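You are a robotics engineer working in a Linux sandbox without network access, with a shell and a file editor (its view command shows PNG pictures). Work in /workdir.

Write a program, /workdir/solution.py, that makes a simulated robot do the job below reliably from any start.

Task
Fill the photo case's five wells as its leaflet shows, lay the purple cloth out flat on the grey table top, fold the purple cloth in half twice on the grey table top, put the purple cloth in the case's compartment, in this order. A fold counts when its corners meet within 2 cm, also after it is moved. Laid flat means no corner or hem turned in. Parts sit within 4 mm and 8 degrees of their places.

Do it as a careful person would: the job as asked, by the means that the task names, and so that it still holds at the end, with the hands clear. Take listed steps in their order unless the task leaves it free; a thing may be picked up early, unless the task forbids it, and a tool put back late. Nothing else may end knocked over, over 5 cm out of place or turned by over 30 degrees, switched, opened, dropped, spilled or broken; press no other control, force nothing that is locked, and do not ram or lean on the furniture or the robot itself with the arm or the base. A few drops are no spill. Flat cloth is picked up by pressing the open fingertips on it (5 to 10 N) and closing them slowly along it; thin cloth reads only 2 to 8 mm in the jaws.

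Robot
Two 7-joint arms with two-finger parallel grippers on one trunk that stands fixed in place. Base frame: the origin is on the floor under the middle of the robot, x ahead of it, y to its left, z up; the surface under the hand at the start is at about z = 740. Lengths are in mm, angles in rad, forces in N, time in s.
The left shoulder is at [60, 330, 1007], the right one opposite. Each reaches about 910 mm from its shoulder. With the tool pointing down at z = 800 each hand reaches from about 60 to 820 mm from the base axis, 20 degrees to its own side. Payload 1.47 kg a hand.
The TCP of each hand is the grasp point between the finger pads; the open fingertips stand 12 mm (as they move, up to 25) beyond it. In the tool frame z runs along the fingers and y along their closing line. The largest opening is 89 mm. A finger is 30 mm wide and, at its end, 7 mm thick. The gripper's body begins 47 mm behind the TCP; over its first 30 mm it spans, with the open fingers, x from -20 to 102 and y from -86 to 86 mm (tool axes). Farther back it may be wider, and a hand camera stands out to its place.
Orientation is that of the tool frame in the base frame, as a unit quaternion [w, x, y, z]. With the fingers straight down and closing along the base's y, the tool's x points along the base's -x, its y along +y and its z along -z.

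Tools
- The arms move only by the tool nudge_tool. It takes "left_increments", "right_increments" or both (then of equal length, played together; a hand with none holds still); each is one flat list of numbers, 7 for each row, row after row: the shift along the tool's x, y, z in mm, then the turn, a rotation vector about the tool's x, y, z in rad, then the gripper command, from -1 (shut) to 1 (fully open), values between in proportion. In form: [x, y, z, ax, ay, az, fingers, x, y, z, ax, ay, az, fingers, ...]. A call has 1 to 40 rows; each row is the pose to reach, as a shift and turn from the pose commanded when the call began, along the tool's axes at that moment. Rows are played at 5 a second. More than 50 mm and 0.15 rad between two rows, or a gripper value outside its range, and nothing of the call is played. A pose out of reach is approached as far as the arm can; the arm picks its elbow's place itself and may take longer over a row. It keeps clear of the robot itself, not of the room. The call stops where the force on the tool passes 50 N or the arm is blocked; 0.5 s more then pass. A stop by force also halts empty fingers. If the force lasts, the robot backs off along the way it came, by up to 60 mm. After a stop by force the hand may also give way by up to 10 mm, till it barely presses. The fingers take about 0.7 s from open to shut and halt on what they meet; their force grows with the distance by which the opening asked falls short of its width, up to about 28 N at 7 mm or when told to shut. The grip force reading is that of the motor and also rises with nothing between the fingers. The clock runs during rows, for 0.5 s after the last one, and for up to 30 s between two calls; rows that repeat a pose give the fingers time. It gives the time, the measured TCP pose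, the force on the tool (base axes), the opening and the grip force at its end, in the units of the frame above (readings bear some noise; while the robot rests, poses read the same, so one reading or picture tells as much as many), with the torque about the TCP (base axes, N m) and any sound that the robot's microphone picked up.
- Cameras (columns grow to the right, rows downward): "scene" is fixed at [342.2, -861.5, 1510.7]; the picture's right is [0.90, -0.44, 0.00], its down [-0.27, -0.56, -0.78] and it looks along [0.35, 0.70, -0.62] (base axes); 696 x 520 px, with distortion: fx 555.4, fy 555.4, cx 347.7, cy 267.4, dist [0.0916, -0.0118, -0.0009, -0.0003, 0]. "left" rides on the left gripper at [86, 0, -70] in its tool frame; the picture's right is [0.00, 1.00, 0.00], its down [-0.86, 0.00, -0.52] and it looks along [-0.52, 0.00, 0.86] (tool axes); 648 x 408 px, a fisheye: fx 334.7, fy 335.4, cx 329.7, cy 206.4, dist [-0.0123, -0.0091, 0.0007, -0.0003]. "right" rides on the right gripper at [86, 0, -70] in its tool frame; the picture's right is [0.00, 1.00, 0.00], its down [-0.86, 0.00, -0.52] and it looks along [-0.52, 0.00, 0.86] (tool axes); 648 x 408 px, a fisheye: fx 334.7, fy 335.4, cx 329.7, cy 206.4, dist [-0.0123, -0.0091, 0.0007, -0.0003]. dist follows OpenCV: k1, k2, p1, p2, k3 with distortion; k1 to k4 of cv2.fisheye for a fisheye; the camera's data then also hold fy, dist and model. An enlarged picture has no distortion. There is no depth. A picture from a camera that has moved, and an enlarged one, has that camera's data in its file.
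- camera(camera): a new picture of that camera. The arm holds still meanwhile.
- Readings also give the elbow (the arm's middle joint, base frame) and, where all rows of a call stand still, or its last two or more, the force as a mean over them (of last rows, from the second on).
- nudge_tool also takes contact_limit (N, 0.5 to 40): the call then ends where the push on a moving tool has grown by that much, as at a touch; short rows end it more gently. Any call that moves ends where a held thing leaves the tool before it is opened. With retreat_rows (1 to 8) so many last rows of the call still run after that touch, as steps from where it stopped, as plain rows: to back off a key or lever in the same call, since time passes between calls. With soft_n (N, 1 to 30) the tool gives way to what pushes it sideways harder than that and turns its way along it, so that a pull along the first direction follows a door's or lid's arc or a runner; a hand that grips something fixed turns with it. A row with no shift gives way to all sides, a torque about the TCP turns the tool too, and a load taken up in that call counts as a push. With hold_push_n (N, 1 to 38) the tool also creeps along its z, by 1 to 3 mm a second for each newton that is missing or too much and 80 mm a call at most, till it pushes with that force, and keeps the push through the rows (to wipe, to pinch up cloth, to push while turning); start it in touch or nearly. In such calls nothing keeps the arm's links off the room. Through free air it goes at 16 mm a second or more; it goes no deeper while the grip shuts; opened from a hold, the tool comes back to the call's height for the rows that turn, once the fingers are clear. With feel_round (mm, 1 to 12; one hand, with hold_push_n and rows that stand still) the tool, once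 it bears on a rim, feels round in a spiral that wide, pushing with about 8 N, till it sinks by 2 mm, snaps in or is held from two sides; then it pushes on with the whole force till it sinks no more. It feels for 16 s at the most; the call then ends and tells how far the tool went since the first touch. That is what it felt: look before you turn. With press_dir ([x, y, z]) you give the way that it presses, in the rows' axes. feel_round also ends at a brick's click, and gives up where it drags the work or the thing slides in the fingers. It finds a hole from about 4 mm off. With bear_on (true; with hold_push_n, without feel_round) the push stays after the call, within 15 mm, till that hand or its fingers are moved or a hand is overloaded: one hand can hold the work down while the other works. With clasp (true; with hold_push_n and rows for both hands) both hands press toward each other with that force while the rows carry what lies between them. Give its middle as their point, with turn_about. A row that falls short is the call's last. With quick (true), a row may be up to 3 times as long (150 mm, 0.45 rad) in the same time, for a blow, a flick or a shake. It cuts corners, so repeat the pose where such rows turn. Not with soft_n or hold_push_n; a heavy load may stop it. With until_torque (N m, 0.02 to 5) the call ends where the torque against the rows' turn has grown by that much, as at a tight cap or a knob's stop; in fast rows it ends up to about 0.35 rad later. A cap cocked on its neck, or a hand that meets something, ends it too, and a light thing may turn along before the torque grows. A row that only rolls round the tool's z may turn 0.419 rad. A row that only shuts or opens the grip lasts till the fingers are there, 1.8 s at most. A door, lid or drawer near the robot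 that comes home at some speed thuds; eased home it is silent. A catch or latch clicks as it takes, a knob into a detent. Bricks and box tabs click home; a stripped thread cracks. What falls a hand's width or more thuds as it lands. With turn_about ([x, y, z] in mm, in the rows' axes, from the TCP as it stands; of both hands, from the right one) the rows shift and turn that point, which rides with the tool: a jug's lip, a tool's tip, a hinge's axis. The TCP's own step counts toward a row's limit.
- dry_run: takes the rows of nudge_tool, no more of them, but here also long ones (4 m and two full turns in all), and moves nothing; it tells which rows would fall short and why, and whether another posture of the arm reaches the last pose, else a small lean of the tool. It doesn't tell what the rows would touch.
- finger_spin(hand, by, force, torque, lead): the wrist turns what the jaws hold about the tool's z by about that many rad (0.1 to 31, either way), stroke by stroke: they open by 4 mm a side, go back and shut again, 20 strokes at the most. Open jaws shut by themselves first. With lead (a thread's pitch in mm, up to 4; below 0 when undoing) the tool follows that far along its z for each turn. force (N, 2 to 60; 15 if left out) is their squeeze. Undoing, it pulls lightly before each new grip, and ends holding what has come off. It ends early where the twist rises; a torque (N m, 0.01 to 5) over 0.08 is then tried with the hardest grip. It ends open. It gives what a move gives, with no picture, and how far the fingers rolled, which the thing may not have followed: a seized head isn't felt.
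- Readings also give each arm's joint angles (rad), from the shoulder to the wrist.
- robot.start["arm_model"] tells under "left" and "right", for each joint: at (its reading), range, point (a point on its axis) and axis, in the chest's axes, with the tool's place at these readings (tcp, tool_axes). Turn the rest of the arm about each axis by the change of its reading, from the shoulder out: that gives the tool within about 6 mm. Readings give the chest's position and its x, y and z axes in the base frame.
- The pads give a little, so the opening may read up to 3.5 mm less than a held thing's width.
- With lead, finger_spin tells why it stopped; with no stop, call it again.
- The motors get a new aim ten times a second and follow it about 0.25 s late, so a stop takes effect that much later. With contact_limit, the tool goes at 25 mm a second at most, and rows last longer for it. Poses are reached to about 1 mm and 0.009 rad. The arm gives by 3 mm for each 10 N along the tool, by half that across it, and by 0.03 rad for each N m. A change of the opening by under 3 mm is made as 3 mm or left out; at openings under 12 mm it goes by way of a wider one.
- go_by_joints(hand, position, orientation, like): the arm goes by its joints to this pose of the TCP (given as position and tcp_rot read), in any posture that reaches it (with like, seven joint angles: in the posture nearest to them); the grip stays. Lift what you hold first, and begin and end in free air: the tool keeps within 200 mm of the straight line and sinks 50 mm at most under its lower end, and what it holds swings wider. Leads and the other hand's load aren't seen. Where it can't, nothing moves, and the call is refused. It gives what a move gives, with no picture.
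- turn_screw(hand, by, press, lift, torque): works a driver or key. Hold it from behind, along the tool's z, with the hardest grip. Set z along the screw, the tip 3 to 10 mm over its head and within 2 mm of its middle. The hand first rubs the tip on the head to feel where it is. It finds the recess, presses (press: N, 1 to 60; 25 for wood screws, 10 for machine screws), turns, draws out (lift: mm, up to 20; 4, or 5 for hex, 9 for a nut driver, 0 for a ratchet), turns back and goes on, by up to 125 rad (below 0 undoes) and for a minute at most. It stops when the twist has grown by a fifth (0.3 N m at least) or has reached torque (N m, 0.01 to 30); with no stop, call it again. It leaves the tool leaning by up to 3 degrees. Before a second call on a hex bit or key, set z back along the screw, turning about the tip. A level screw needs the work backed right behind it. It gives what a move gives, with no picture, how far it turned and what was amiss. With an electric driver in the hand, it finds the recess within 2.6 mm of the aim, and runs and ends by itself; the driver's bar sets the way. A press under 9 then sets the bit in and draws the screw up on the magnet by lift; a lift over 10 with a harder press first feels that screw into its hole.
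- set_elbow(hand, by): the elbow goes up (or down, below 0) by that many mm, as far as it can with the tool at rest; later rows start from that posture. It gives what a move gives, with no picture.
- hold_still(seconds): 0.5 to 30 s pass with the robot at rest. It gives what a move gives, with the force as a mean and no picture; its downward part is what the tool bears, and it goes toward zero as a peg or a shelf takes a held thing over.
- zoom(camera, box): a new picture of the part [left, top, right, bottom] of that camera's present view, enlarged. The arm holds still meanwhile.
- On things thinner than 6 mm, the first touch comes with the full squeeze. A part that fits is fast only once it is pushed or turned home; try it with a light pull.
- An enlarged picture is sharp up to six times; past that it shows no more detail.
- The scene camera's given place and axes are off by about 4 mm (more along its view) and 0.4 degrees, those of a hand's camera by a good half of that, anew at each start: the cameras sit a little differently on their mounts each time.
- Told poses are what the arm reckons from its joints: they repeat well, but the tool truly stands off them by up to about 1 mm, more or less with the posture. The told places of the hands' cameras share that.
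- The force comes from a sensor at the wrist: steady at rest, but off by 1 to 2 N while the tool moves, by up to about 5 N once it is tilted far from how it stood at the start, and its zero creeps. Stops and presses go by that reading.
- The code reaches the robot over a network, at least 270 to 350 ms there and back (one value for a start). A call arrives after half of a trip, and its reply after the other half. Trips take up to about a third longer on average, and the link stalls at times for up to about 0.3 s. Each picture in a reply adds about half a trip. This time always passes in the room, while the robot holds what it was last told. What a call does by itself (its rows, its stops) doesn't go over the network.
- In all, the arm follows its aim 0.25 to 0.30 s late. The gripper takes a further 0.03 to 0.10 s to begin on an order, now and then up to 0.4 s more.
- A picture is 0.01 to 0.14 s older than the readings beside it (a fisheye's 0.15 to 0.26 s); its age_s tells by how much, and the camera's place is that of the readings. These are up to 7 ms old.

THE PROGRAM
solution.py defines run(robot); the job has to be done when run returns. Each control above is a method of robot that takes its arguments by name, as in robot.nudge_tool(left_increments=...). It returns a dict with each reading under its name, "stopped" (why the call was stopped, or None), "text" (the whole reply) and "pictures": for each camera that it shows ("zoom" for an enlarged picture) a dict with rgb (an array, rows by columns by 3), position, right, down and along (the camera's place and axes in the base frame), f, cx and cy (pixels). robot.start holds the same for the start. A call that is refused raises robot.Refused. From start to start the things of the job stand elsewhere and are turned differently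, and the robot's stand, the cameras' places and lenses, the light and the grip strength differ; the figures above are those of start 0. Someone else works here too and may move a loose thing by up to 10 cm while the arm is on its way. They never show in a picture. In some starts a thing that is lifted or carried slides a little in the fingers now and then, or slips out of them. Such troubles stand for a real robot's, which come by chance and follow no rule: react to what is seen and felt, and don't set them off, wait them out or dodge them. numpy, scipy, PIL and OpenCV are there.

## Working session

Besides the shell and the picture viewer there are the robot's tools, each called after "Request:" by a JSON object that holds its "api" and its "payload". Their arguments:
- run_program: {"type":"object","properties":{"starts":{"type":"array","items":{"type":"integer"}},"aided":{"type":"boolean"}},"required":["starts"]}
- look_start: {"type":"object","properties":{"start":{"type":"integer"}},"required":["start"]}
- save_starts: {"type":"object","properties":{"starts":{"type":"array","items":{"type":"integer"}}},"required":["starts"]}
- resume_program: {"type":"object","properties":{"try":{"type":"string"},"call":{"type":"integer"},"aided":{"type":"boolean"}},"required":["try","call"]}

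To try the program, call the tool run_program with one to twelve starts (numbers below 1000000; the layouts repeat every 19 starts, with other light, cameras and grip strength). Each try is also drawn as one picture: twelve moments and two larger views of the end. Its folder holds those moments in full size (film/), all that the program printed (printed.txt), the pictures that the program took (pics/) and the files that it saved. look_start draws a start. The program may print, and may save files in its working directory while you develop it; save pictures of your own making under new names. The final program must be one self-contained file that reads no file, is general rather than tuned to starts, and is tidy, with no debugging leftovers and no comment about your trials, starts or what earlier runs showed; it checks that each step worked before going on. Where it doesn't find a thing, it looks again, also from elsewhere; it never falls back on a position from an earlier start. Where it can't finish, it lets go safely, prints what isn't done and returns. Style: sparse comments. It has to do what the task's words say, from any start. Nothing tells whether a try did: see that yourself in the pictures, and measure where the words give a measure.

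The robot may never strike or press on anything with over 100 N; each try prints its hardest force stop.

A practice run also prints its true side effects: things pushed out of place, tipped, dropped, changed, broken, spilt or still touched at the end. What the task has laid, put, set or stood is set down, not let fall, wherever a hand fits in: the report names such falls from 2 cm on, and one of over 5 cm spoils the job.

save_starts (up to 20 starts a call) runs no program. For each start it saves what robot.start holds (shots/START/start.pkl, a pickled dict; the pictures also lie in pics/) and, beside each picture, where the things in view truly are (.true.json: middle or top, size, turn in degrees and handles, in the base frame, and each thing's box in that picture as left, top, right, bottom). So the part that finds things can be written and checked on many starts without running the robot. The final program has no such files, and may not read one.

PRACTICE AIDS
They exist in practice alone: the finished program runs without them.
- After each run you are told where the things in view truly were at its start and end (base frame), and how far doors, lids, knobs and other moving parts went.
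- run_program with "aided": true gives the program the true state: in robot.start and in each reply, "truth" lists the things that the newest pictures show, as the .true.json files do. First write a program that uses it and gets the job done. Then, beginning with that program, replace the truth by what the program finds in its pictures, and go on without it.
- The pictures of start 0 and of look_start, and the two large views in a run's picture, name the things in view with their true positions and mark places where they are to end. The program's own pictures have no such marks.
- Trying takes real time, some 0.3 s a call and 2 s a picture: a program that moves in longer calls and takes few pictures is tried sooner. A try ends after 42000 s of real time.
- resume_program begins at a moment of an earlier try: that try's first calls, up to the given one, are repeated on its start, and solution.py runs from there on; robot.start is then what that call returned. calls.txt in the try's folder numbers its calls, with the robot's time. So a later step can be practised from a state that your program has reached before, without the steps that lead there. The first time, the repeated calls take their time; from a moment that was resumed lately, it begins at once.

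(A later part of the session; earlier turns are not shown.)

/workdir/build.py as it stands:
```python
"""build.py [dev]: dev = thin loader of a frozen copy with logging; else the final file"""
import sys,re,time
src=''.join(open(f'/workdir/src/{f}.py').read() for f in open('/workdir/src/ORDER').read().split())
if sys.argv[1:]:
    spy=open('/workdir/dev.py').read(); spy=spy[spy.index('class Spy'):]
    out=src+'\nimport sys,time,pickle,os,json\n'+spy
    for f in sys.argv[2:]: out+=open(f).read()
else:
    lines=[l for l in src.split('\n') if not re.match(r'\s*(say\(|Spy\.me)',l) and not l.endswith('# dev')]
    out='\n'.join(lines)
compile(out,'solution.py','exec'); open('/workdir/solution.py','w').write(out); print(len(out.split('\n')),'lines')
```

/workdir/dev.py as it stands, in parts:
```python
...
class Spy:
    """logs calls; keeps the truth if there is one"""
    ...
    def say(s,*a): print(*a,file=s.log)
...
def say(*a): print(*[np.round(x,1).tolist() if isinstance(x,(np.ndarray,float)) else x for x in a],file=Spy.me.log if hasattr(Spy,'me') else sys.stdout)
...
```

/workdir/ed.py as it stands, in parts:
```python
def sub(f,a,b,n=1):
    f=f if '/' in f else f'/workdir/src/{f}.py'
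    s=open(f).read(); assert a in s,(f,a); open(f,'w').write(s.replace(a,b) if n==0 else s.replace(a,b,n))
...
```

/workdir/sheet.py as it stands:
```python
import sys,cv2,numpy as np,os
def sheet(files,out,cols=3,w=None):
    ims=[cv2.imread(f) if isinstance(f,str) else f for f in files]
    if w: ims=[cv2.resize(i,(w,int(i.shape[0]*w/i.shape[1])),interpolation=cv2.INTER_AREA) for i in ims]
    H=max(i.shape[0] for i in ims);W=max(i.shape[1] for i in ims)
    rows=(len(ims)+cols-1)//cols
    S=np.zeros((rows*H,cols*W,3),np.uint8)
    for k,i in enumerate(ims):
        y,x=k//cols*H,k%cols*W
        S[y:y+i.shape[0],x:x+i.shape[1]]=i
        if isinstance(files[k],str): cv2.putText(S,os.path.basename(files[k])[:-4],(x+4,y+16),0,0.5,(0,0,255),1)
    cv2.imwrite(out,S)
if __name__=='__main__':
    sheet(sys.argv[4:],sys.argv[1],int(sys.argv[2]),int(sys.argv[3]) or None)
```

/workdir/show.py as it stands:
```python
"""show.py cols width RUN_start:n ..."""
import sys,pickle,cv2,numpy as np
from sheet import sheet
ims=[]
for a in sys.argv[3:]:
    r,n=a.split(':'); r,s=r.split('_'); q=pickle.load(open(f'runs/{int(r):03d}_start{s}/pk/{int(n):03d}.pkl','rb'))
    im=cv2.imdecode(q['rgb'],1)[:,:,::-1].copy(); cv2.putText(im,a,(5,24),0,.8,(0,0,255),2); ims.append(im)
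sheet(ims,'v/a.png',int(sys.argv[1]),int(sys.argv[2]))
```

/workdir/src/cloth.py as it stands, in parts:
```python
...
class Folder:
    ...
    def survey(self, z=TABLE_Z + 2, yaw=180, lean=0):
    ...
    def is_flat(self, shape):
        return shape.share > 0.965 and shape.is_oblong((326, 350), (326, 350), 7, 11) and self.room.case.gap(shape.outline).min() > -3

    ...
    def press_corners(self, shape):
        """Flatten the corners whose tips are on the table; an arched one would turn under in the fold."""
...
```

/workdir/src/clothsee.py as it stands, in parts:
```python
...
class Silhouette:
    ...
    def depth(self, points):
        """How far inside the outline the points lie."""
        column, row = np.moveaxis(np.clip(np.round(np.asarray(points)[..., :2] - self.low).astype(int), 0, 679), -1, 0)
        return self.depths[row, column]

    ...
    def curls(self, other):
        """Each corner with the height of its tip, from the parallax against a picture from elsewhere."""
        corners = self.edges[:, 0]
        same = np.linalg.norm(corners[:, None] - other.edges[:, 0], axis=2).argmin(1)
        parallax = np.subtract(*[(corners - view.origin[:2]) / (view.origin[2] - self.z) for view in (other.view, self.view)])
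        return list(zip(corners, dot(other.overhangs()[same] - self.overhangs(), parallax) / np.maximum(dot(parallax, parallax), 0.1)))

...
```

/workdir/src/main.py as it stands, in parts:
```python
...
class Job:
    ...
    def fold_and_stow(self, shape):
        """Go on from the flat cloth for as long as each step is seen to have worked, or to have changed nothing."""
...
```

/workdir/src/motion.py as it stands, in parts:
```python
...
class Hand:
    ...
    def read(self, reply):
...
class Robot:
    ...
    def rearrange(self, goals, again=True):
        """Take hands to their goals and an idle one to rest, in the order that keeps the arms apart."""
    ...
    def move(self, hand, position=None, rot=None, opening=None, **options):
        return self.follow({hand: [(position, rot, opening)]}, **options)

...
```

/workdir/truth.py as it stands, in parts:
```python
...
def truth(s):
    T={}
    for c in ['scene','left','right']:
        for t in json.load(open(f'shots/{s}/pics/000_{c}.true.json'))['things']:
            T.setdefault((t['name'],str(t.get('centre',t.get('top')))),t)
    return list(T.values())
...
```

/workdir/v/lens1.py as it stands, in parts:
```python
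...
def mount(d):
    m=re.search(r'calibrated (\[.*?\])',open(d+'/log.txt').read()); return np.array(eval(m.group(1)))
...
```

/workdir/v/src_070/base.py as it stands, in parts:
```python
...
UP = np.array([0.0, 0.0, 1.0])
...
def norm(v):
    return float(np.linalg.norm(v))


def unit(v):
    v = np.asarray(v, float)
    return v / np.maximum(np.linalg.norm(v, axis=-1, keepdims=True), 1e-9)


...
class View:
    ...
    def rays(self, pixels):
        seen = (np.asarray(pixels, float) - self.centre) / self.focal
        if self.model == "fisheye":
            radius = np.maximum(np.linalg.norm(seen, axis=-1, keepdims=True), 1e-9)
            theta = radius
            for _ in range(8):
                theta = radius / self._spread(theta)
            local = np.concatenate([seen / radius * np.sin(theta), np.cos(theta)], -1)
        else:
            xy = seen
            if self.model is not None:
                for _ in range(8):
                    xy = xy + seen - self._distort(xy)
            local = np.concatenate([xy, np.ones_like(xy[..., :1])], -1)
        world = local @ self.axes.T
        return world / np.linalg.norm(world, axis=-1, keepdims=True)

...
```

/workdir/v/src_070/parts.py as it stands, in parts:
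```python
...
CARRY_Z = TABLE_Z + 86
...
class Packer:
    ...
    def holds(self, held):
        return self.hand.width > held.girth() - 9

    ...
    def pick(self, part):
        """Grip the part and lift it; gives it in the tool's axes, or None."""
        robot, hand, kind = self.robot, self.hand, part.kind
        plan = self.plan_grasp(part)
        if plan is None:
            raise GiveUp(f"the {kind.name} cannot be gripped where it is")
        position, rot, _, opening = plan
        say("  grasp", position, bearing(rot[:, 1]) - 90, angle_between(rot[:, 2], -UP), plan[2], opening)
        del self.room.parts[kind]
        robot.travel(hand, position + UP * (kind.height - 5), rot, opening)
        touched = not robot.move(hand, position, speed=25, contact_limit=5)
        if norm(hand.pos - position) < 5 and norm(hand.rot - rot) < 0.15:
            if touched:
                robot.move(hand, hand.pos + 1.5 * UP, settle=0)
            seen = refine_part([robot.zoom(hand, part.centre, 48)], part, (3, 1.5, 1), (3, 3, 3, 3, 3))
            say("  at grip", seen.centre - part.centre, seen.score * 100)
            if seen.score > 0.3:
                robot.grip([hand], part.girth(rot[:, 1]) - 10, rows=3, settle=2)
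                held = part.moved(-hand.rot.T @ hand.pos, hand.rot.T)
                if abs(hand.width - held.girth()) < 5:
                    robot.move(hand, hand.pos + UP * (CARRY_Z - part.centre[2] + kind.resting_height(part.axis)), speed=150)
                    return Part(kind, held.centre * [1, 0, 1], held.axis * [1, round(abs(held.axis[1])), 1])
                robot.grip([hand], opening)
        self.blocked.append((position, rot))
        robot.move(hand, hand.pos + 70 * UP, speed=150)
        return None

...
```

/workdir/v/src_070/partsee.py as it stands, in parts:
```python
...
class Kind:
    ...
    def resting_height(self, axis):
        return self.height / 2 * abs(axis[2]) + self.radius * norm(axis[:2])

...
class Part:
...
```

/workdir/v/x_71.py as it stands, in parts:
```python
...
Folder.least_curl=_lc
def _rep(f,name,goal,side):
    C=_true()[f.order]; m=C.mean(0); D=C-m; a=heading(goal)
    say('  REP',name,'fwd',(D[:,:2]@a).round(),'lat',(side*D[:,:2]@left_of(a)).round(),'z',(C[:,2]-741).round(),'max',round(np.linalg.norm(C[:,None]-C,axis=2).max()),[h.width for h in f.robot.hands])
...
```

```bash
cd /workdir; cp -r src v/src_072; cat > v/p88.py <<'E'
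from ed import *
sub('parts','''                    robot.move(hand, hand.pos + UP * (CARRY_Z - part.centre[2] + kind.resting_height(part.axis)), speed=150)
                    return Part(kind, held.centre * [1, 0, 1], held.axis * [1, round(abs(held.axis[1])), 1])
''','''                    robot.move(hand, hand.pos + UP * (CARRY_Z - part.centre[2] + kind.resting_height(part.axis)), speed=150)
                    return Part(kind, held.centre * [1, 0, 1], held.axis * [1, round(abs(held.axis[1])), 1]) if self.holds(held) else None
''')
sub('parts','''        for _ in range(8):
            held = self.pick''','''        for _ in range(24):
            held = self.pick''')
E
cat ed.py; ./py v/p88.py; diff -r src v/src_072
cat > v/e73.py <<'E'
import re as _re,glob as _glob
def _true(): return np.array(Spy.me.truth['purple cloth']['own_corners'])
def _both(f,shape):
    a=shape.curls(f.survey(yaw=270,lean=32)); b=shape.curls(f.survey(yaw=90,lean=32)); C=_true()
    T=np.array([C[np.linalg.norm(C[:,:2]-xy,axis=1).argmin()] for xy,_ in a]); F=np.array([xy for xy,_ in a]); off=np.median(F-T[:,:2],0)
    say('  BOTH',[(xy.round().tolist(),round(z),round(z2),'true',round(t[2]-741),'short',round((xy-off-t[:2])@unit(xy-shape.centre)),'depth',round(float(shape.depth(xy)))) for (xy,z),(_,z2),t in zip(a,b,T)])
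    return a,b
def _work(self):
    robot,room,f=self.robot,self.room,self.folder
    log=open(sorted(_glob.glob(f'/workdir/runs/0[67]*_start{Spy.me.no}/log.txt'))[0]).read()
    robot.right.mount=np.array(eval(_re.search(r'calibrated (\[.*?\])',log).group(1)))
    robot.left.mount[:3]=eval(_re.search(r'left mount (\[.*?\])',log).group(1))
    robot.rearrange({}); room.survey()
    shape=f.survey(); a,b=_both(f,shape)
    for k in range(2):
        f.curls=[(xy,0) for (xy,z),(_,z2) in zip(a,b) if max(z,z2)>5]
        f.press_corners(shape); shape=f.survey(); say('FLAT',f.is_flat(shape)); a,b=_both(f,shape)
    f.curls=[(xy,min(z,z2)) for (xy,z),(_,z2) in zip(a,b)]
    self.fold_and_stow(f.survey())
Job.work=_work
E
python3 - <<'E'
s=open('/workdir/v/x_71.py').read()
s=s[:s.index('_lc0=')]+s[s.index('def _rep'):s.index('_work0=')]
open('/workdir/v/x_log.py','w').write(s)
E
python3 build.py dev v/x_log.py v/e73.py; for r in 072_start398:210 069_start221:229 069_start212:215; do grep -n "^\[${r#*:}\]" runs/${r%:*}/log.txt | cut -c1-120; sed -n "${r#*:}p" runs/${r%:*}/calls.txt | cut -c1-120; done
```

```text
def sub(f,a,b,n=1):
    f=f if '/' in f else f'/workdir/src/{f}.py'
    s=open(f).read(); assert a in s,(f,a); open(f,'w').write(s.replace(a,b) if n==0 else s.replace(a,b,n))
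def cut(f,a,b,new):
    """replace from a up to (not including) b; b None = end"""
    f=f if '/' in f else f'/workdir/src/{f}.py'
    s=open(f).read(); i=s.index(a); j=len(s) if b is None else s.index(b,i+1); open(f,'w').write(s[:i]+new+s[j:])
diff -r src/parts.py v/src_072/parts.py
195c195
<                     return Part(kind, held.centre * [1, 0, 1], held.axis * [1, round(abs(held.axis[1])), 1]) if self.holds(held) else None
---
>                     return Part(kind, held.centre * [1, 0, 1], held.axis * [1, round(abs(held.axis[1])), 1])
262c262
<         for _ in range(24):
---
>         for _ in range(8):
2544 lines
337:[210] zoom {camera: left, box: [199.0, 50.0, 458.0, 309.0]} real=0.9/1119
210 482.3 s zoom
349:[229] zoom {camera: left, box: [200.0, 50.0, 458.0, 307.0]} real=1.1/1159
229 510.2 s zoom
331:[215] zoom {camera: left, box: [199.0, 45.0, 459.0, 304.0]} real=1.2/1283
215 500.6 s zoom
```

Request:
{"api": "resume_program", "payload": {"try": "072_start398", "call": 210, "aided": true}}

```text
start 398: the program ran to its end; ended at 885 s after 163 calls; force stops 0; side effects: none; picture: runs/073_start398/film.png
truly, at the start (base frame, mm): orange photo case middle [560.0, -205.0, 753.0], turned -80.0 degrees; puck light middle [673.0, -425.0, 765.0], turned -90.0 degrees; macro lens middle [423.0, -425.0, 768.0], turned -90.0 degrees; ball head middle [503.0, -445.0, 777.0], turned -176.0 degrees; putty pot middle [599.0, -436.0, 767.0], turned -134.0 degrees; lens spray middle [525.0, -399.0, 780.0], turned -179.0 degrees; purple cloth middle [487.0, 62.0, 758.0], its own corners [[499.0, 198.0, 741.0], [534.0, 68.0, 741.0], [380.0, 5.0, 761.0], [390.0, 9.0, 741.0]], 23% lying open; grey table top top [749.0, -60.0, 740.0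], turned 90.0 degrees; case's compartment top [616.0, -196.0, 745.0], turned -80.0 degrees; narrow plywood board middle [555.0, -425.0, 744.0], turned -90.0 degrees; cross coupler middle [695.0, -585.0, 753.0], turned -45.0 degrees; nylon spacer middle [790.0, -580.0, 758.0], turned -90.0 degrees; teal gear motor middle [695.0, -686.0, 758.0], turned -90.0 degrees; nylon spacer middle [790.0, -610.0, 758.0], turned -90.0 degrees
truly, at the end (base frame, mm): orange photo case middle [560.0, -205.0, 753.0], turned -80.0 degrees; puck light middle [443.0, -157.0, 768.0], turned -45.0 degrees; macro lens middle [429.0, -229.0, 771.0], turned -59.0 degrees; ball head middle [488.0, -227.0, 780.0], turned -116.0 degrees; putty pot middle [439.0, -298.0, 770.0], turned -104.0 degrees; lens spray middle [498.0, -287.0, 783.0], turned -164.0 degrees; purple cloth middle [606.0, -185.0, 747.0], its own corners [[506.0, -116.0, 749.0], [535.0, -127.0, 746.0], [511.0, -121.0, 746.0], [510.0, -129.0, 755.0]], 27% lying open; grey table top top [749.0, -60.0, 740.0], turned 90.0 degrees; case's compartment top [616.0, -196.0, 745.0], turned -80.0 degrees; narrow plywood board middle [555.0, -425.0, 744.0], turned -90.0 degrees
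Done: the wells are filled and the cloth lies folded in the compartment.
```

Request:
{"api": "resume_program", "payload": {"try": "069_start221", "call": 229, "aided": true}}

```text
start 221: the program ran to its end; ended at 961 s after 182 calls; force stops 0; side effects: none; picture: runs/074_start221/film.png
truly, at the start (base frame, mm): orange photo case middle [577.0, -225.0, 753.0], turned -87.0 degrees; puck light middle [574.0, -439.0, 765.0], turned -93.0 degrees; macro lens middle [325.0, -426.0, 768.0], turned -93.0 degrees; ball head middle [392.0, -359.0, 754.0], turned 61.0 degrees; putty pot middle [511.0, -459.0, 767.0], turned -149.0 degrees; lens spray middle [453.0, -441.0, 780.0], turned 13.0 degrees; purple cloth middle [387.0, 87.0, 759.0], its own corners [[386.0, 209.0, 741.0], [445.0, 94.0, 741.0], [340.0, 42.0, 763.0], [365.0, -2.0, 762.0]], 22% lying open; grey table top top [649.0, -60.0, 740.0], turned 90.0 degrees; case's compartment top [633.0, -222.0, 745.0], turned -87.0 degrees; narrow plywood board middle [456.0, -433.0, 744.0], turned -93.0 degrees; cross coupler middle [595.0, -585.0, 753.0], turned -45.0 degrees; photo kit leaflet middle [870.0, -230.0, 873.0], turned -92.0 degrees
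truly, at the end (base frame, mm): orange photo case middle [577.0, -225.0, 753.0], turned -87.0 degrees; puck light middle [466.0, -162.0, 768.0], turned -33.0 degrees; macro lens middle [444.0, -231.0, 771.0], turned -78.0 degrees; ball head middle [502.0, -237.0, 780.0], turned 169.0 degrees; putty pot middle [445.0, -300.0, 770.0], turned -134.0 degrees; lens spray middle [505.0, -298.0, 783.0], turned 29.0 degrees; purple cloth middle [634.0, -213.0, 748.0], its own corners [[553.0, -131.0, 750.0], [559.0, -128.0, 749.0], [556.0, -130.0, 746.0], [555.0, -133.0, 761.0]], 27% lying open; grey table top top [649.0, -60.0, 740.0], turned 90.0 degrees; case's compartment top [633.0, -222.0, 745.0], turned -87.0 degrees; narrow plywood board middle [457.0, -433.0, 744.0], turned -93.0 degrees; cross coupler middle [595.0, -585.0, 753.0], turned -45.0 degrees; teal gear motor middle [595.0, -686.0, 758.0], turned -90.0 degrees; nylon spacer middle [690.0, -580.0, 758.0], turned -90.0 degrees
Done: the wells are filled and the cloth lies folded in the compartment.
```

```bash
cd /workdir; for d in runs/073* runs/074*; do echo == $d; grep -E "BOTH|IRON|FLAT|F1Z|STRIP|REP|PHASE|Error|END" $d/log.txt | cut -c1-330; done
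```

```text
== runs/073_start398
  BOTH [([368.0, -34.0], -1, 0, 'true', 0, 'short', 1, 'depth', -2), ([709.0, -36.0], 15, 10, 'true', 0, 'short', 10, 'depth', -8), ([718.0, 309.0], 0, 0, 'true', 0, 'short', 1, 'depth', 2), ([369.0, 313.0], 7, 6, 'true', 8, 'short', 10, 'depth', -4)]
  IRON [709.4, -35.6] 0 1.6 [0.6, 0.4, 0.5]
  IRON [369.4, 312.5] 0 1.3 [0.4, 0.2, 1.0]
FLAT True
  BOTH [([368.0, -34.0], -2, 0, 'true', 0, 'short', 1, 'depth', -2), ([713.0, -35.0], 2, 1, 'true', 0, 'short', 4, 'depth', -5), ([717.0, 309.0], 0, 0, 'true', 0, 'short', 1, 'depth', 3), ([370.0, 312.0], 5, 5, 'true', 5, 'short', 8, 'depth', -4)]
  IRON [370.4, 312.3] 0 1.3 [-0.1, 0.1, 1.0]
FLAT True
  BOTH [([368.0, -34.0], -1, 0, 'true', 0, 'short', 0, 'depth', -2), ([712.0, -35.0], 2, 1, 'true', 0, 'short', 4, 'depth', -5), ([717.0, 308.0], 1, 0, 'true', 0, 'short', 1, 'depth', 3), ([371.0, 312.0], 4, 5, 'true', 5, 'short', 8, 'depth', -4)]
PHASE fold the cloth
  F1Z ['B0', 'B0', 'T0', 'T5']
PHASE fold the cloth again
  STRIP lat [-0.0, -5.0, 2.0, 2.0] along [176.0, 167.0, -174.0, -166.0] z [0.0, 0.0, 1.0, 7.0] inset 10
  REP seen fwd [10.0, 5.0, -15.0, 0.0] lat [12.0, -22.0, 5.0, 5.0] z [0.0, 0.0, 0.0, 8.0] max 35 [88.4, 32.5]
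PHASE put the cloth in the compartment
  REP seen fwd [1.0, 7.0, -9.0, 2.0] lat [6.0, -20.0, 7.0, 6.0] z [0.0, 0.0, 3.0, 8.0] max 32 [88.4, 32.0]
PHASE put the cloth in the compartment
  REP seen fwd [1.0, 7.0, -9.0, 2.0] lat [6.0, -20.0, 7.0, 6.0] z [0.0, 0.0, 3.0, 8.0] max 32 [88.4, 38.1]
PHASE put the cloth in the compartment
  REP seen fwd [-4.0, 20.0, -10.0, -6.0] lat [-2.0, 4.0, -7.0, 6.0] z [5.0, 5.0, 8.0, 14.0] max 31 [88.4, 88.4]
END 5 885.1
== runs/074_start221
  BOTH [([323.0, -47.0], 1, 1, 'true', 0, 'short', 1, 'depth', -3), ([664.0, -49.0], 13, 11, 'true', 14, 'short', 8, 'depth', -1), ([675.0, 291.0], 1, 1, 'true', 0, 'short', 4, 'depth', -5), ([331.0, 298.0], 9, 12, 'true', 12, 'short', 5, 'depth', -1)]
  IRON [664.0, -49.0] 0 1.3 [-0.2, 0.3, 0.5]
  IRON [331.1, 298.4] 0 1.2 [0.6, -0.4, 1.5]
FLAT True
  BOTH [([323.0, -48.0], 1, 1, 'true', 0, 'short', 0, 'depth', -3), ([666.0, -48.0], 6, 4, 'true', 6, 'short', 4, 'depth', -2), ([674.0, 291.0], 0, 1, 'true', 0, 'short', 4, 'depth', -4), ([331.0, 299.0], 5, 7, 'true', 7, 'short', 2, 'depth', -1)]
  IRON [665.8, -48.3] 0 1.3 [0.2, -0.1, 1.0]
  IRON [331.3, 298.7] 0 1.3 [0.5, -0.1, 1.2]
FLAT False
  BOTH [([323.0, -49.0], 1, 1, 'true', 0, 'short', 4, 'depth', -3), ([658.0, -48.0], 5, 2, 'true', 6, 'short', 3, 'depth', -2), ([677.0, 289.0], 1, 2, 'true', 0, 'short', 3, 'depth', -6), ([332.0, 299.0], 5, 6, 'true', 6, 'short', 2, 'depth', -1)]
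PHASE fold the cloth
  F1Z ['B0', 'B6', 'T0', 'T6']
PHASE fold the cloth again
  STRIP lat [4.0, 2.0, -3.0, -3.0] along [175.0, 169.0, -173.0, -170.0] z [0.0, 0.0, 0.0, 13.0] inset 11
  REP seen fwd [10.0, -3.0, -6.0, -1.0] lat [7.0, -5.0, -1.0, -1.0] z [0.0, 2.0, 4.0, 15.0] max 20 [88.8, 32.5]
PHASE put the cloth in the compartment
  REP seen fwd [4.0, -2.0, -2.0, 0.0] lat [2.0, -4.0, 2.0, 0.0] z [0.0, 3.0, 5.0, 15.0] max 15 [88.8, 88.8]
PHASE put the cloth in the compartment
  REP seen fwd [4.0, -2.0, -2.0, 0.0] lat [2.0, -4.0, 2.0, 0.0] z [0.0, 3.0, 5.0, 15.0] max 15 [88.8, 88.8]
PHASE put the cloth in the compartment
  REP seen fwd [0.0, 3.0, -3.0, -1.0] lat [-0.0, -2.0, 0.0, 2.0] z [5.0, 8.0, 9.0, 20.0] max 15 [88.8, 88.8]
END 5 960.5
```

```bash
cd /workdir; awk '/PHASE fold the cloth$/{p=1} p' runs/073_start398/log.txt | grep -E "true|PHASE|zoom|way|pinched|crease|oblong|step|tidy|STRIP|REP" | cut -c1-200 | head -70; ls runs/073_start398/film
```

```text
PHASE fold the cloth
  way 1.8 [('r', [540.0, -13.0], 89), ('l', [543.0, 289.0], 89)] -1 -> [605.0, 130.0] 15 [[0, 0, 0, 0, 0, 0, 0], [0, 0, 0, 0, 0, 0, 0]]
  pinched [3.2, 2.4]
   true [[698, 313, 741], [695, -29, 741], [390, -33, 741], [398, 309, 747]] 0.9 758.0 d [342, 305, 342, 300, 463, 450]
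   true [[376, 253, 742], [463, -76, 741], [458, -88, 741], [373, 243, 747]] 0.48 791.0 d [340, 13, 342, 12, 351, 332]
[86] zoom {camera: left, box: [191.0, 38.0, 465.0, 310.0]} real=0.7/265
   true [[413, 261, 742], [502, -68, 741], [500, -78, 741], [415, 253, 748]] 0.52 751.0 d [341, 10, 342, 10, 350, 333]
  oblong [173.3, 174.0, 339.4, 350.5] 2.8 3.1969 -7.0
  step 1.7490506
  step 1.875037
  step 2.332282
  step 1.1544108
PHASE fold the cloth again
  way 8.1 [('r', [473.0, 97.0], 14), ('l', [610.0, 130.0], -166)] -76 -> [545.0, 25.0] 285 [[20, 20, 20, 20, 17, 21, 21], [10, 9, 9, 9, 9, 9, 0]]
  STRIP lat [-0.0, -5.0, 2.0, 2.0] along [176.0, 167.0, -174.0, -166.0] z [0.0, 0.0, 1.0, 7.0] inset 10
  crease 5.3
[94] zoom {camera: right, box: [142.0, 104.0, 516.0, 407.0]} real=2.6/365
[96] zoom {camera: right, box: [146.0, 99.0, 515.0, 407.0]} real=2.9/378
[98] zoom {camera: right, box: [144.0, 97.0, 515.0, 407.0]} real=2.8/453
  pinched [3.2, 4.4] 98
   true [[393, 197, 741], [425, 185, 741], [394, 170, 741], [397, 183, 748]] 0.23 800.0 d [34, 34, 15, 16, 27, 29]
[107] zoom {camera: left, box: [243.0, 92.0, 424.0, 272.0]} real=0.8/533
   true [[411, 152, 741], [442, 139, 741], [410, 126, 741], [415, 137, 749]] 0.27 763.0 d [34, 35, 14, 17, 26, 28]
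  REP seen fwd [10.0, 5.0, -15.0, 0.0] lat [12.0, -22.0, 5.0, 5.0] z [0.0, 0.0, 0.0, 8.0] max 35 [88.4, 32.5]
  oblong [171.8, 172.1, 172.9, 181.0] 3.0 4.0 -7.0
PHASE put the cloth in the compartment
  oblong [171.8, 172.1, 172.9, 181.0] 3.0 4.0 -7.0
  step 11.9833765
  step 1.4198214
  step 1.3014197
  step 0.5099058
  way 4.3 [('r', [543.0, 14.0], -162)] -72 -> [530.0, 25.0] 0 [[-10, -10, -9, -9, -9, -9, -9, -9, -8]]
  tidy 0
   true [[340, -65, 744], [355, -38, 741], [350, -64, 741], [351, -64, 749]] 0.24 785.0 d [31, 26, 8, 12, 10, 27]
[124] zoom {camera: left, box: [250.0, 95.0, 411.0, 255.0]} real=0.8/639
   true [[366, -64, 744], [382, -37, 741], [376, -63, 741], [377, -63, 749]] 0.27 758.0 d [32, 27, 8, 12, 10, 28]
  REP seen fwd [1.0, 7.0, -9.0, 2.0] lat [6.0, -20.0, 7.0, 6.0] z [0.0, 0.0, 3.0, 8.0] max 32 [88.4, 32.0]
  oblong [167.8, 171.3, 172.9, 177.6] 2.8 3.0 -3.0
PHASE put the cloth in the compartment
  oblong [167.8, 171.3, 172.9, 177.6] 2.8 3.0 -3.0
  step 1.7582595
  step 1.7969787
  step 2.1091595
  step 0.9255171
  oblong [167.8, 171.3, 172.9, 177.6] 2.8 3.0 -3.0
  step 1.7582595
  step 1.7969787
  step 2.1091595
  step 0.9255171
[136] zoom {camera: left, box: [242.0, 95.0, 402.0, 254.0]} real=0.9/666
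   true [[366, -64, 744], [382, -37, 741], [376, -63, 741], [377, -63, 749]] 0.27 758.0 d [32, 27, 8, 12, 10, 28]
  REP seen fwd [1.0, 7.0, -9.0, 2.0] lat [6.0, -20.0, 7.0, 6.0] z [0.0, 0.0, 3.0, 8.0] max 32 [88.4, 38.1]
  oblong [167.7, 171.2, 172.7, 177.3] 2.0 2.0 -2.0
PHASE put the cloth in the compartment
  oblong [167.7, 171.2, 172.7, 177.3] 2.0 2.0 -2.0
  step 1.1451244
  step 1.6812444
  step 1.246269
  step 1.530628
  oblong [167.7, 171.2, 172.7, 177.3] 2.0 2.0 -2.0
  step 1.1451244
  step 1.6812444
  step 1.246269
  step 1.530628
[150] zoom {camera: right, box: [183.0, 114.0, 476.0, 403.0]} real=2.4/709
   true [[365, -65, 744], [380, -38, 741], [375, -64, 741], [377, -64, 749]] 0.25 759.0 d [31, 26, 8, 13, 10, 27]
   true [[494, -122, 756], [523, -125, 746], [499, -124, 746], [500, -133, 757]] 0.24 790.0 d [31, 24, 14, 13, 11, 27]
[159] zoom {camera: right, box: [235.0, 95.0, 409.0, 269.0]} real=0.8/782
   true [[506, -116, 749], [535, -127, 746], [511, -121, 746], [510, -129, 755]] 0.27 755.0 d [31, 25, 12, 15, 8, 27]
  REP seen fwd [-4.0, 20.0, -10.0, -6.0] lat [-2.0, 4.0, -7.0, 6.0] z [5.0, 5.0, 8.0, 14.0] max 31 [88.4, 88.4]
00_0s.png
01_43s.png
02_67s.png
03_104s.png
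04_148s.png
05_187s.png
06_277s.png
07_353s.png
08_506s.png
09_700s.png
10_777s.png
11_885s.png
```

```bash
cd /workdir; cat pk.py | head -20; ls runs/073_start398/pk | tr '\n' ' '; python3 show.py 3 520 73_398:86 73_398:94 73_398:98 73_398:107 73_398:124 73_398:159
```

```text
"""pk.py run cols width [n...]  -> v/a.png"""
import sys,glob,pickle,cv2
from sheet import sheet
d=sorted(glob.glob(f'runs/{sys.argv[1]}*'))[-1]
ns=[]
for a in sys.argv[4:]:
    ns+=list(range(int(a.split('-')[0]),int(a.split('-')[1])+1)) if '-' in a else [int(a)]
ims=[]
for f in sorted(glob.glob(d+'/pk/*.pkl')):
    if ns and int(f.split('/')[-1][:-4]) not in ns: continue
    q=pickle.load(open(f,'rb'))
    im=cv2.imdecode(q['rgb'],1)[:,:,::-1].copy(); cv2.putText(im,f"{q['n']} {q['side']}",(5,28),0,1,(0,0,255),2); ims.append(im)
sheet(ims,'v/a.png',int(sys.argv[2]),int(sys.argv[3]) or None); print(d,len(ims))
004.pkl 005.pkl 007.pkl 008.pkl 010.pkl 011.pkl 014.pkl 017.pkl 019.pkl 020.pkl 026.pkl 031.pkl 033.pkl 034.pkl 036.pkl 037.pkl 040.pkl 043.pkl 045.pkl 046.pkl 051.pkl 053.pkl 054.pkl 056.pkl 057.pkl 060.pkl 063.pkl 065.pkl 066.pkl 068.pkl 069.pkl 074.pkl 082.pkl 083.pkl 085.pkl 086.pkl 089.pkl 094.pkl 096.pkl 098.pkl 103.pkl 104.pkl 106.pkl 107.pkl 110.pkl 112.pkl 121.pkl 123.pkl 124.pkl 127.pkl 130.pkl 133.pkl 135.pkl 136.pkl 140.pkl 143.pkl 147.pkl 150.pkl 155.pkl 158.pkl 159.pkl 162.pkl 
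```

View /workdir/v/a.png

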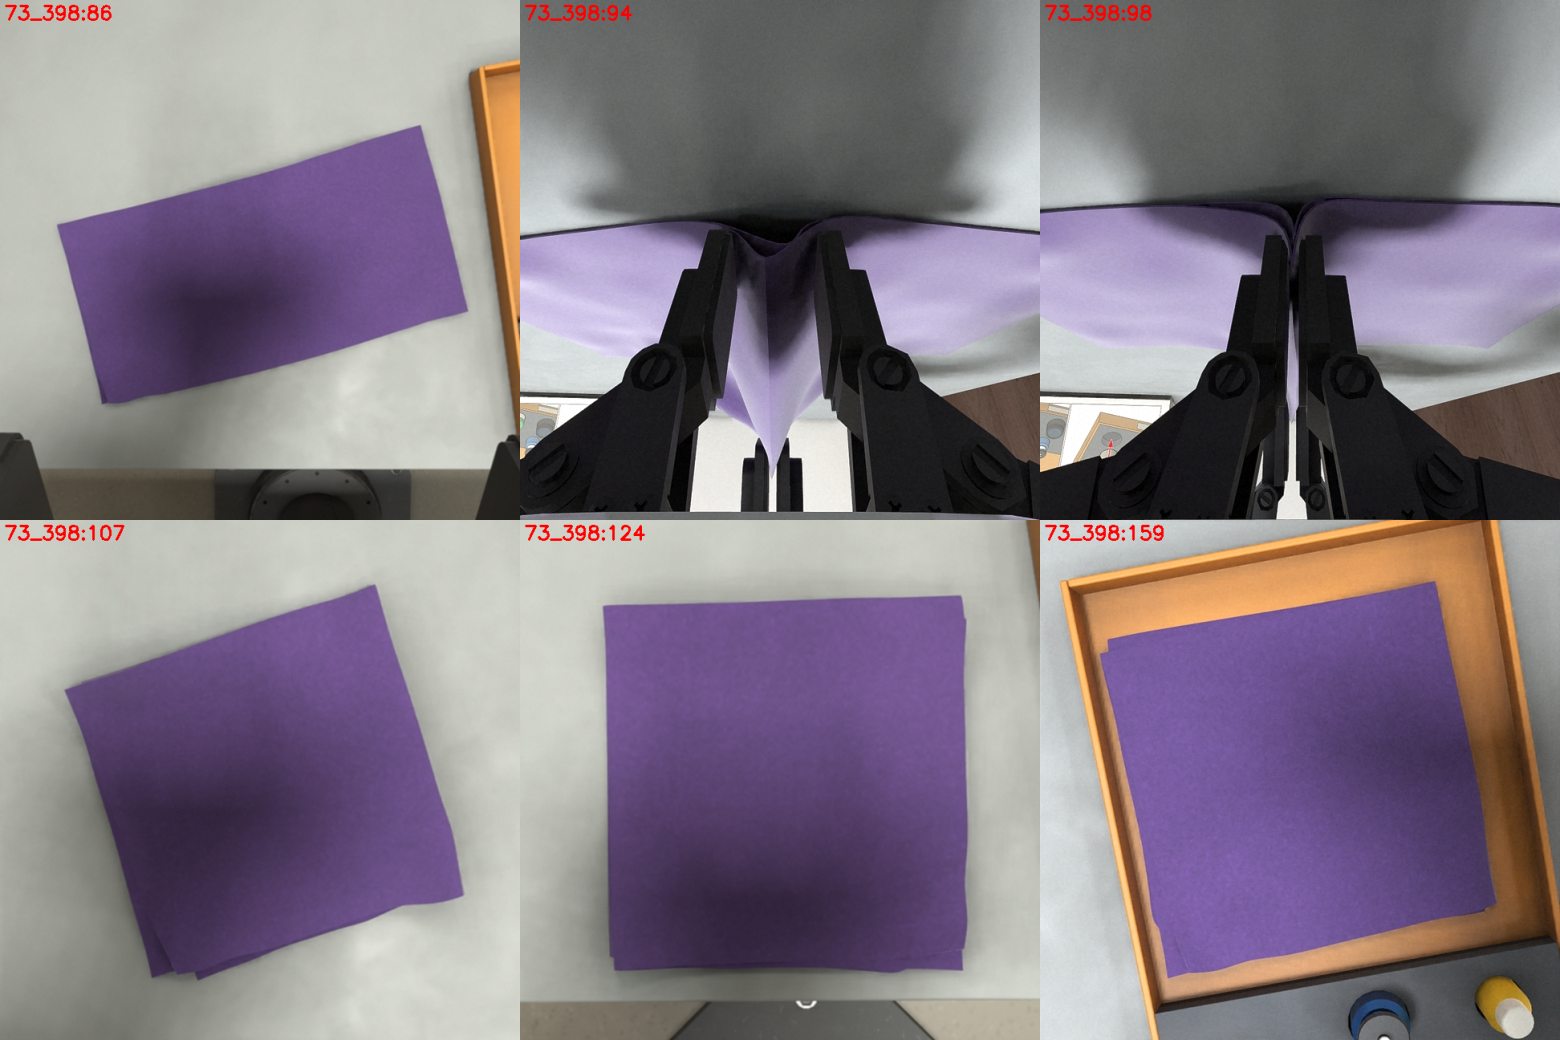

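```bash
cd /workdir; cat > v/roles.py <<'E'
import glob,re,ast
import numpy as np
H=lambda a:np.array([np.cos(np.radians(a)),np.sin(np.radians(a))])
rows=[]
for f in sorted(glob.glob('runs/0[6-7]*_start*/log.txt')):
    if int(f[5:8])<65: continue
    L=open(f).read().split('\n'); true=None; cur=None; ph=None; way=None; curls=None
    for i,l in enumerate(L):
        if l.startswith('   true'):
            true=np.array(ast.literal_eval(l[8:l.index(']]')+2]),float)
            if L[i-1].startswith('survey') and cur is not None:
                share=float(L[i-1].split('] ')[1].split()[0])
                if ph=='f1' and 45<share<56 and 'strip' not in cur: cur['strip']=true
                if ph in('f2','stow') and share<30 and 'front' in cur: cur.setdefault('packs',[]).append(true)
        if l.startswith('  curls'):
            s=re.sub(r'np\.float64\(([^)]*)\)',r'\1',l[8:]); c=ast.literal_eval(s[:s.index(')]')+2]); F=np.array([xy for xy,_ in c])
            idx=[np.linalg.norm(F-t[:2],axis=1).argmin() for t in true]; curls=([c[k][1] for k in idx],true[:,2]-741)
        if l.startswith('PHASE'):
            ph={'PHASE fold the cloth':'f1','PHASE fold the cloth again':'f2','PHASE put the cloth in the compartment':'stow'}.get(l.strip())
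            if ph=='f1' and curls: cur=dict(run=f[5:-8],flat=true,curls=curls); rows.append(cur)
            if ph is None: cur=None
        m=re.match(r'  way \S+ \[.*\] (-?\d+) -> \[.*?\] (\d+)',l)
        if m and cur is not None:
            a=float(m.group(1))
            if ph=='f1': cur['top']=(true[:,:2]-true[:,:2].mean(0))@H(a)<0; cur['goal']=m.group(2)
            if ph=='f2': cur['front']=(true[:,:2]-true[:,:2].mean(0))@H(a)>0
out=[]
for c in rows:
    if 'strip' not in c: continue
    S=c['strip']
    for k in range(4):
        partner=np.argsort(np.linalg.norm(S[:,:2]-S[k,:2],axis=1))[1]; mid=S[:,:2].mean(0)
        role=('T' if c['top'][k] else 'B')+(('f' if c['front'][k] else 'b') if 'front' in c else '?')
        P=c.get('packs',[]); offs=[round(np.linalg.norm(p[k,:2]-np.median(np.delete(p,k,0)[:,:2],0))) for p in P[:1]+P[-1:]]
        out.append((c['curls'][0][k],c['curls'][1][k],c['run'],k,role,round(np.linalg.norm(S[k,:2]-S[partner,:2])),round(np.linalg.norm(S[k,:2]-mid)-np.linalg.norm(S[partner,:2]-mid)),offs))
print('stereo truez run corner role stripgap outward packetoffs')
for name,test in (('ARCH',lambda r:r[0]-r[1]>3.5 and r[0]>4),('UP',lambda r:r[1]>=7),('other bad',lambda r:not(r[0]-r[1]>3.5 and r[0]>4) and r[1]<7 and (r[7] and r[7][-1]>12 or r[6]<-12))):
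    print(name)
    for r in sorted(filter(test,out),key=lambda r:r[4]): print('  %5.1f %3d'%r[:2],*r[2:])
print(len(out)//4)
E
python3 v/roles.py
```

```text
stereo truez run corner role stripgap outward packetoffs
ARCH
    9.7   0 066_start182 3 Bb 4 -4 [9, 7]
   14.3   5 069_start212 1 Bb 2 -2 [9, 9]
    7.3   0 069_start215 1 Bb 6 -6 [8, 1]
    9.6   0 072_start389 0 Bb 9 8 [7, 3]
    6.6   0 065_start169 2 Bf 5 5 [9, 9]
   10.7   0 066_start184 0 Bf 7 5 [8, 6]
    4.3   0 069_start219 3 Bf 4 -4 [12, 4]
    9.0   2 072_start389 3 Bf 2 -2 [9, 3]
   14.0   0 072_start398 1 Bf 7 -7 [28, 24]
    5.1   0 072_start380 1 Tf 9 -8 [22, 5]
UP
    9.3  11 065_start167 0 Bb 7 -7 [7, 6]
   11.7  13 065_start168 2 Bb 3 3 [14, 14]
    5.0   9 066_start180 3 Bb 3 0 [4, 4]
   12.6  12 069_start223 1 Bb 22 -18 [91, 91]
   12.9  14 069_start223 3 Bb 5 -4 [8, 4]
    9.5  11 065_start166 1 Bf 5 -3 [8, 8]
    9.1  14 065_start171 3 Bf 27 -20 [3, 1]
    6.2   7 066_start178 2 Bf 7 7 [1, 4]
   10.7  13 069_start213 1 Bf 26 -15 [7, 2]
    5.9   7 069_start218 0 Bf 4 -3 [4, 5]
   13.1  14 069_start221 1 Bf 7 -7 [11, 9]
    7.9   9 069_start222 1 Bf 9 7 [6, 1]
    5.5   8 069_start223 2 Bf 13 11 [7, 6]
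    6.7   9 065_start171 1 Tb 5 -4 [4, 7]
    9.6  12 069_start221 3 Tb 4 -3 [8, 7]
    7.3  13 072_start389 3 Tb 14 -11 [17, 14]
    7.7  12 072_start389 1 Tb 9 -8 [10, 14]
    6.0   8 072_start398 3 Tb 9 -9 [4, 9]
    5.8   7 069_start219 2 Tf 4 4 [14, 4]
   10.5  11 069_start223 1 Tf 13 -11 [29, 4]
   10.7  12 072_start381 1 Tf 10 -10 [39, 1]
other bad
    1.2   0 065_start175 3 Bb 5 4 [14, 16]
    0.3   0 066_start187 0 Bb 29 22 [28, 25]
    1.4   1 065_start168 1 Bf 7 -7 [14, 14]
    2.9   0 065_start175 2 Bf 3 3 [13, 15]
    3.8   0 066_start187 3 Bf 22 -16 [21, 24]
   -1.5   0 069_start223 0 Bf 14 8 [58, 58]
   -1.9   0 065_start163 1 Tb 19 -19 []
   -2.3   0 065_start175 0 Tb 5 -4 [15, 15]
    2.1   0 066_start181 1 Tb 6 -6 [9, 13]
   -0.4   0 066_start187 1 Tb 29 -22 [24, 27]
   -0.5   0 069_start219 1 Tb 26 -25 [17, 13]
    1.2   0 069_start223 2 Tb 22 18 [62, 62]
    5.1   2 065_start166 0 Tf 5 3 [27, 27]
    4.9   4 065_start167 2 Tf 4 -4 [17, 13]
    0.3   0 065_start168 0 Tf 7 7 [13, 13]
   -1.0   0 065_start169 1 Tf 5 -5 [54, 14]
   -0.4   0 065_start170 1 Tf 18 -18 [18, 2]
    4.5   6 065_start175 1 Tf 3 -3 [22, 18]
    1.2   0 066_start187 2 Tf 22 16 [27, 24]
   -1.5   0 069_start212 3 Tf 5 -5 [18, 14]
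  -11.7   4 069_start223 3 Tf 14 -8 [94, 94]
47
```

```bash
cd /workdir && cat src/ORDER && wc -l src/* && cat src/cloth*.py | head -5 && ls
```

```text
base motion roomsee partsee room parts clothsee clothplan cloth main
     1 src/ORDER
   257 src/base.py
   599 src/cloth.py
   192 src/clothplan.py
   153 src/clothsee.py
   113 src/main.py
   253 src/motion.py
   300 src/parts.py
   206 src/partsee.py
   145 src/room.py
   217 src/roomsee.py
  2436 total


# ---------------------------------------------------------------- handling the cloth

PINCH_FORCE = 8.0
__pycache__
brief.py
build.py
corners.py
crop.py
dev.py
ed.py
exp.py
fake.py
fk.sh
flats.py
folds.py
grid.py
last.py
lay.py
lg.py
ll
lx
mkset.py
pics
pk.py
py
runs
seq.py
sheet.py
shots
show.py
solution.py
src
start0
story.py
surveys.py
t1.py
t2.py
t3.py
t4.py
t5.py
t6.py
t7.py
t8.py
t9.py
truth.py
v
zs
```

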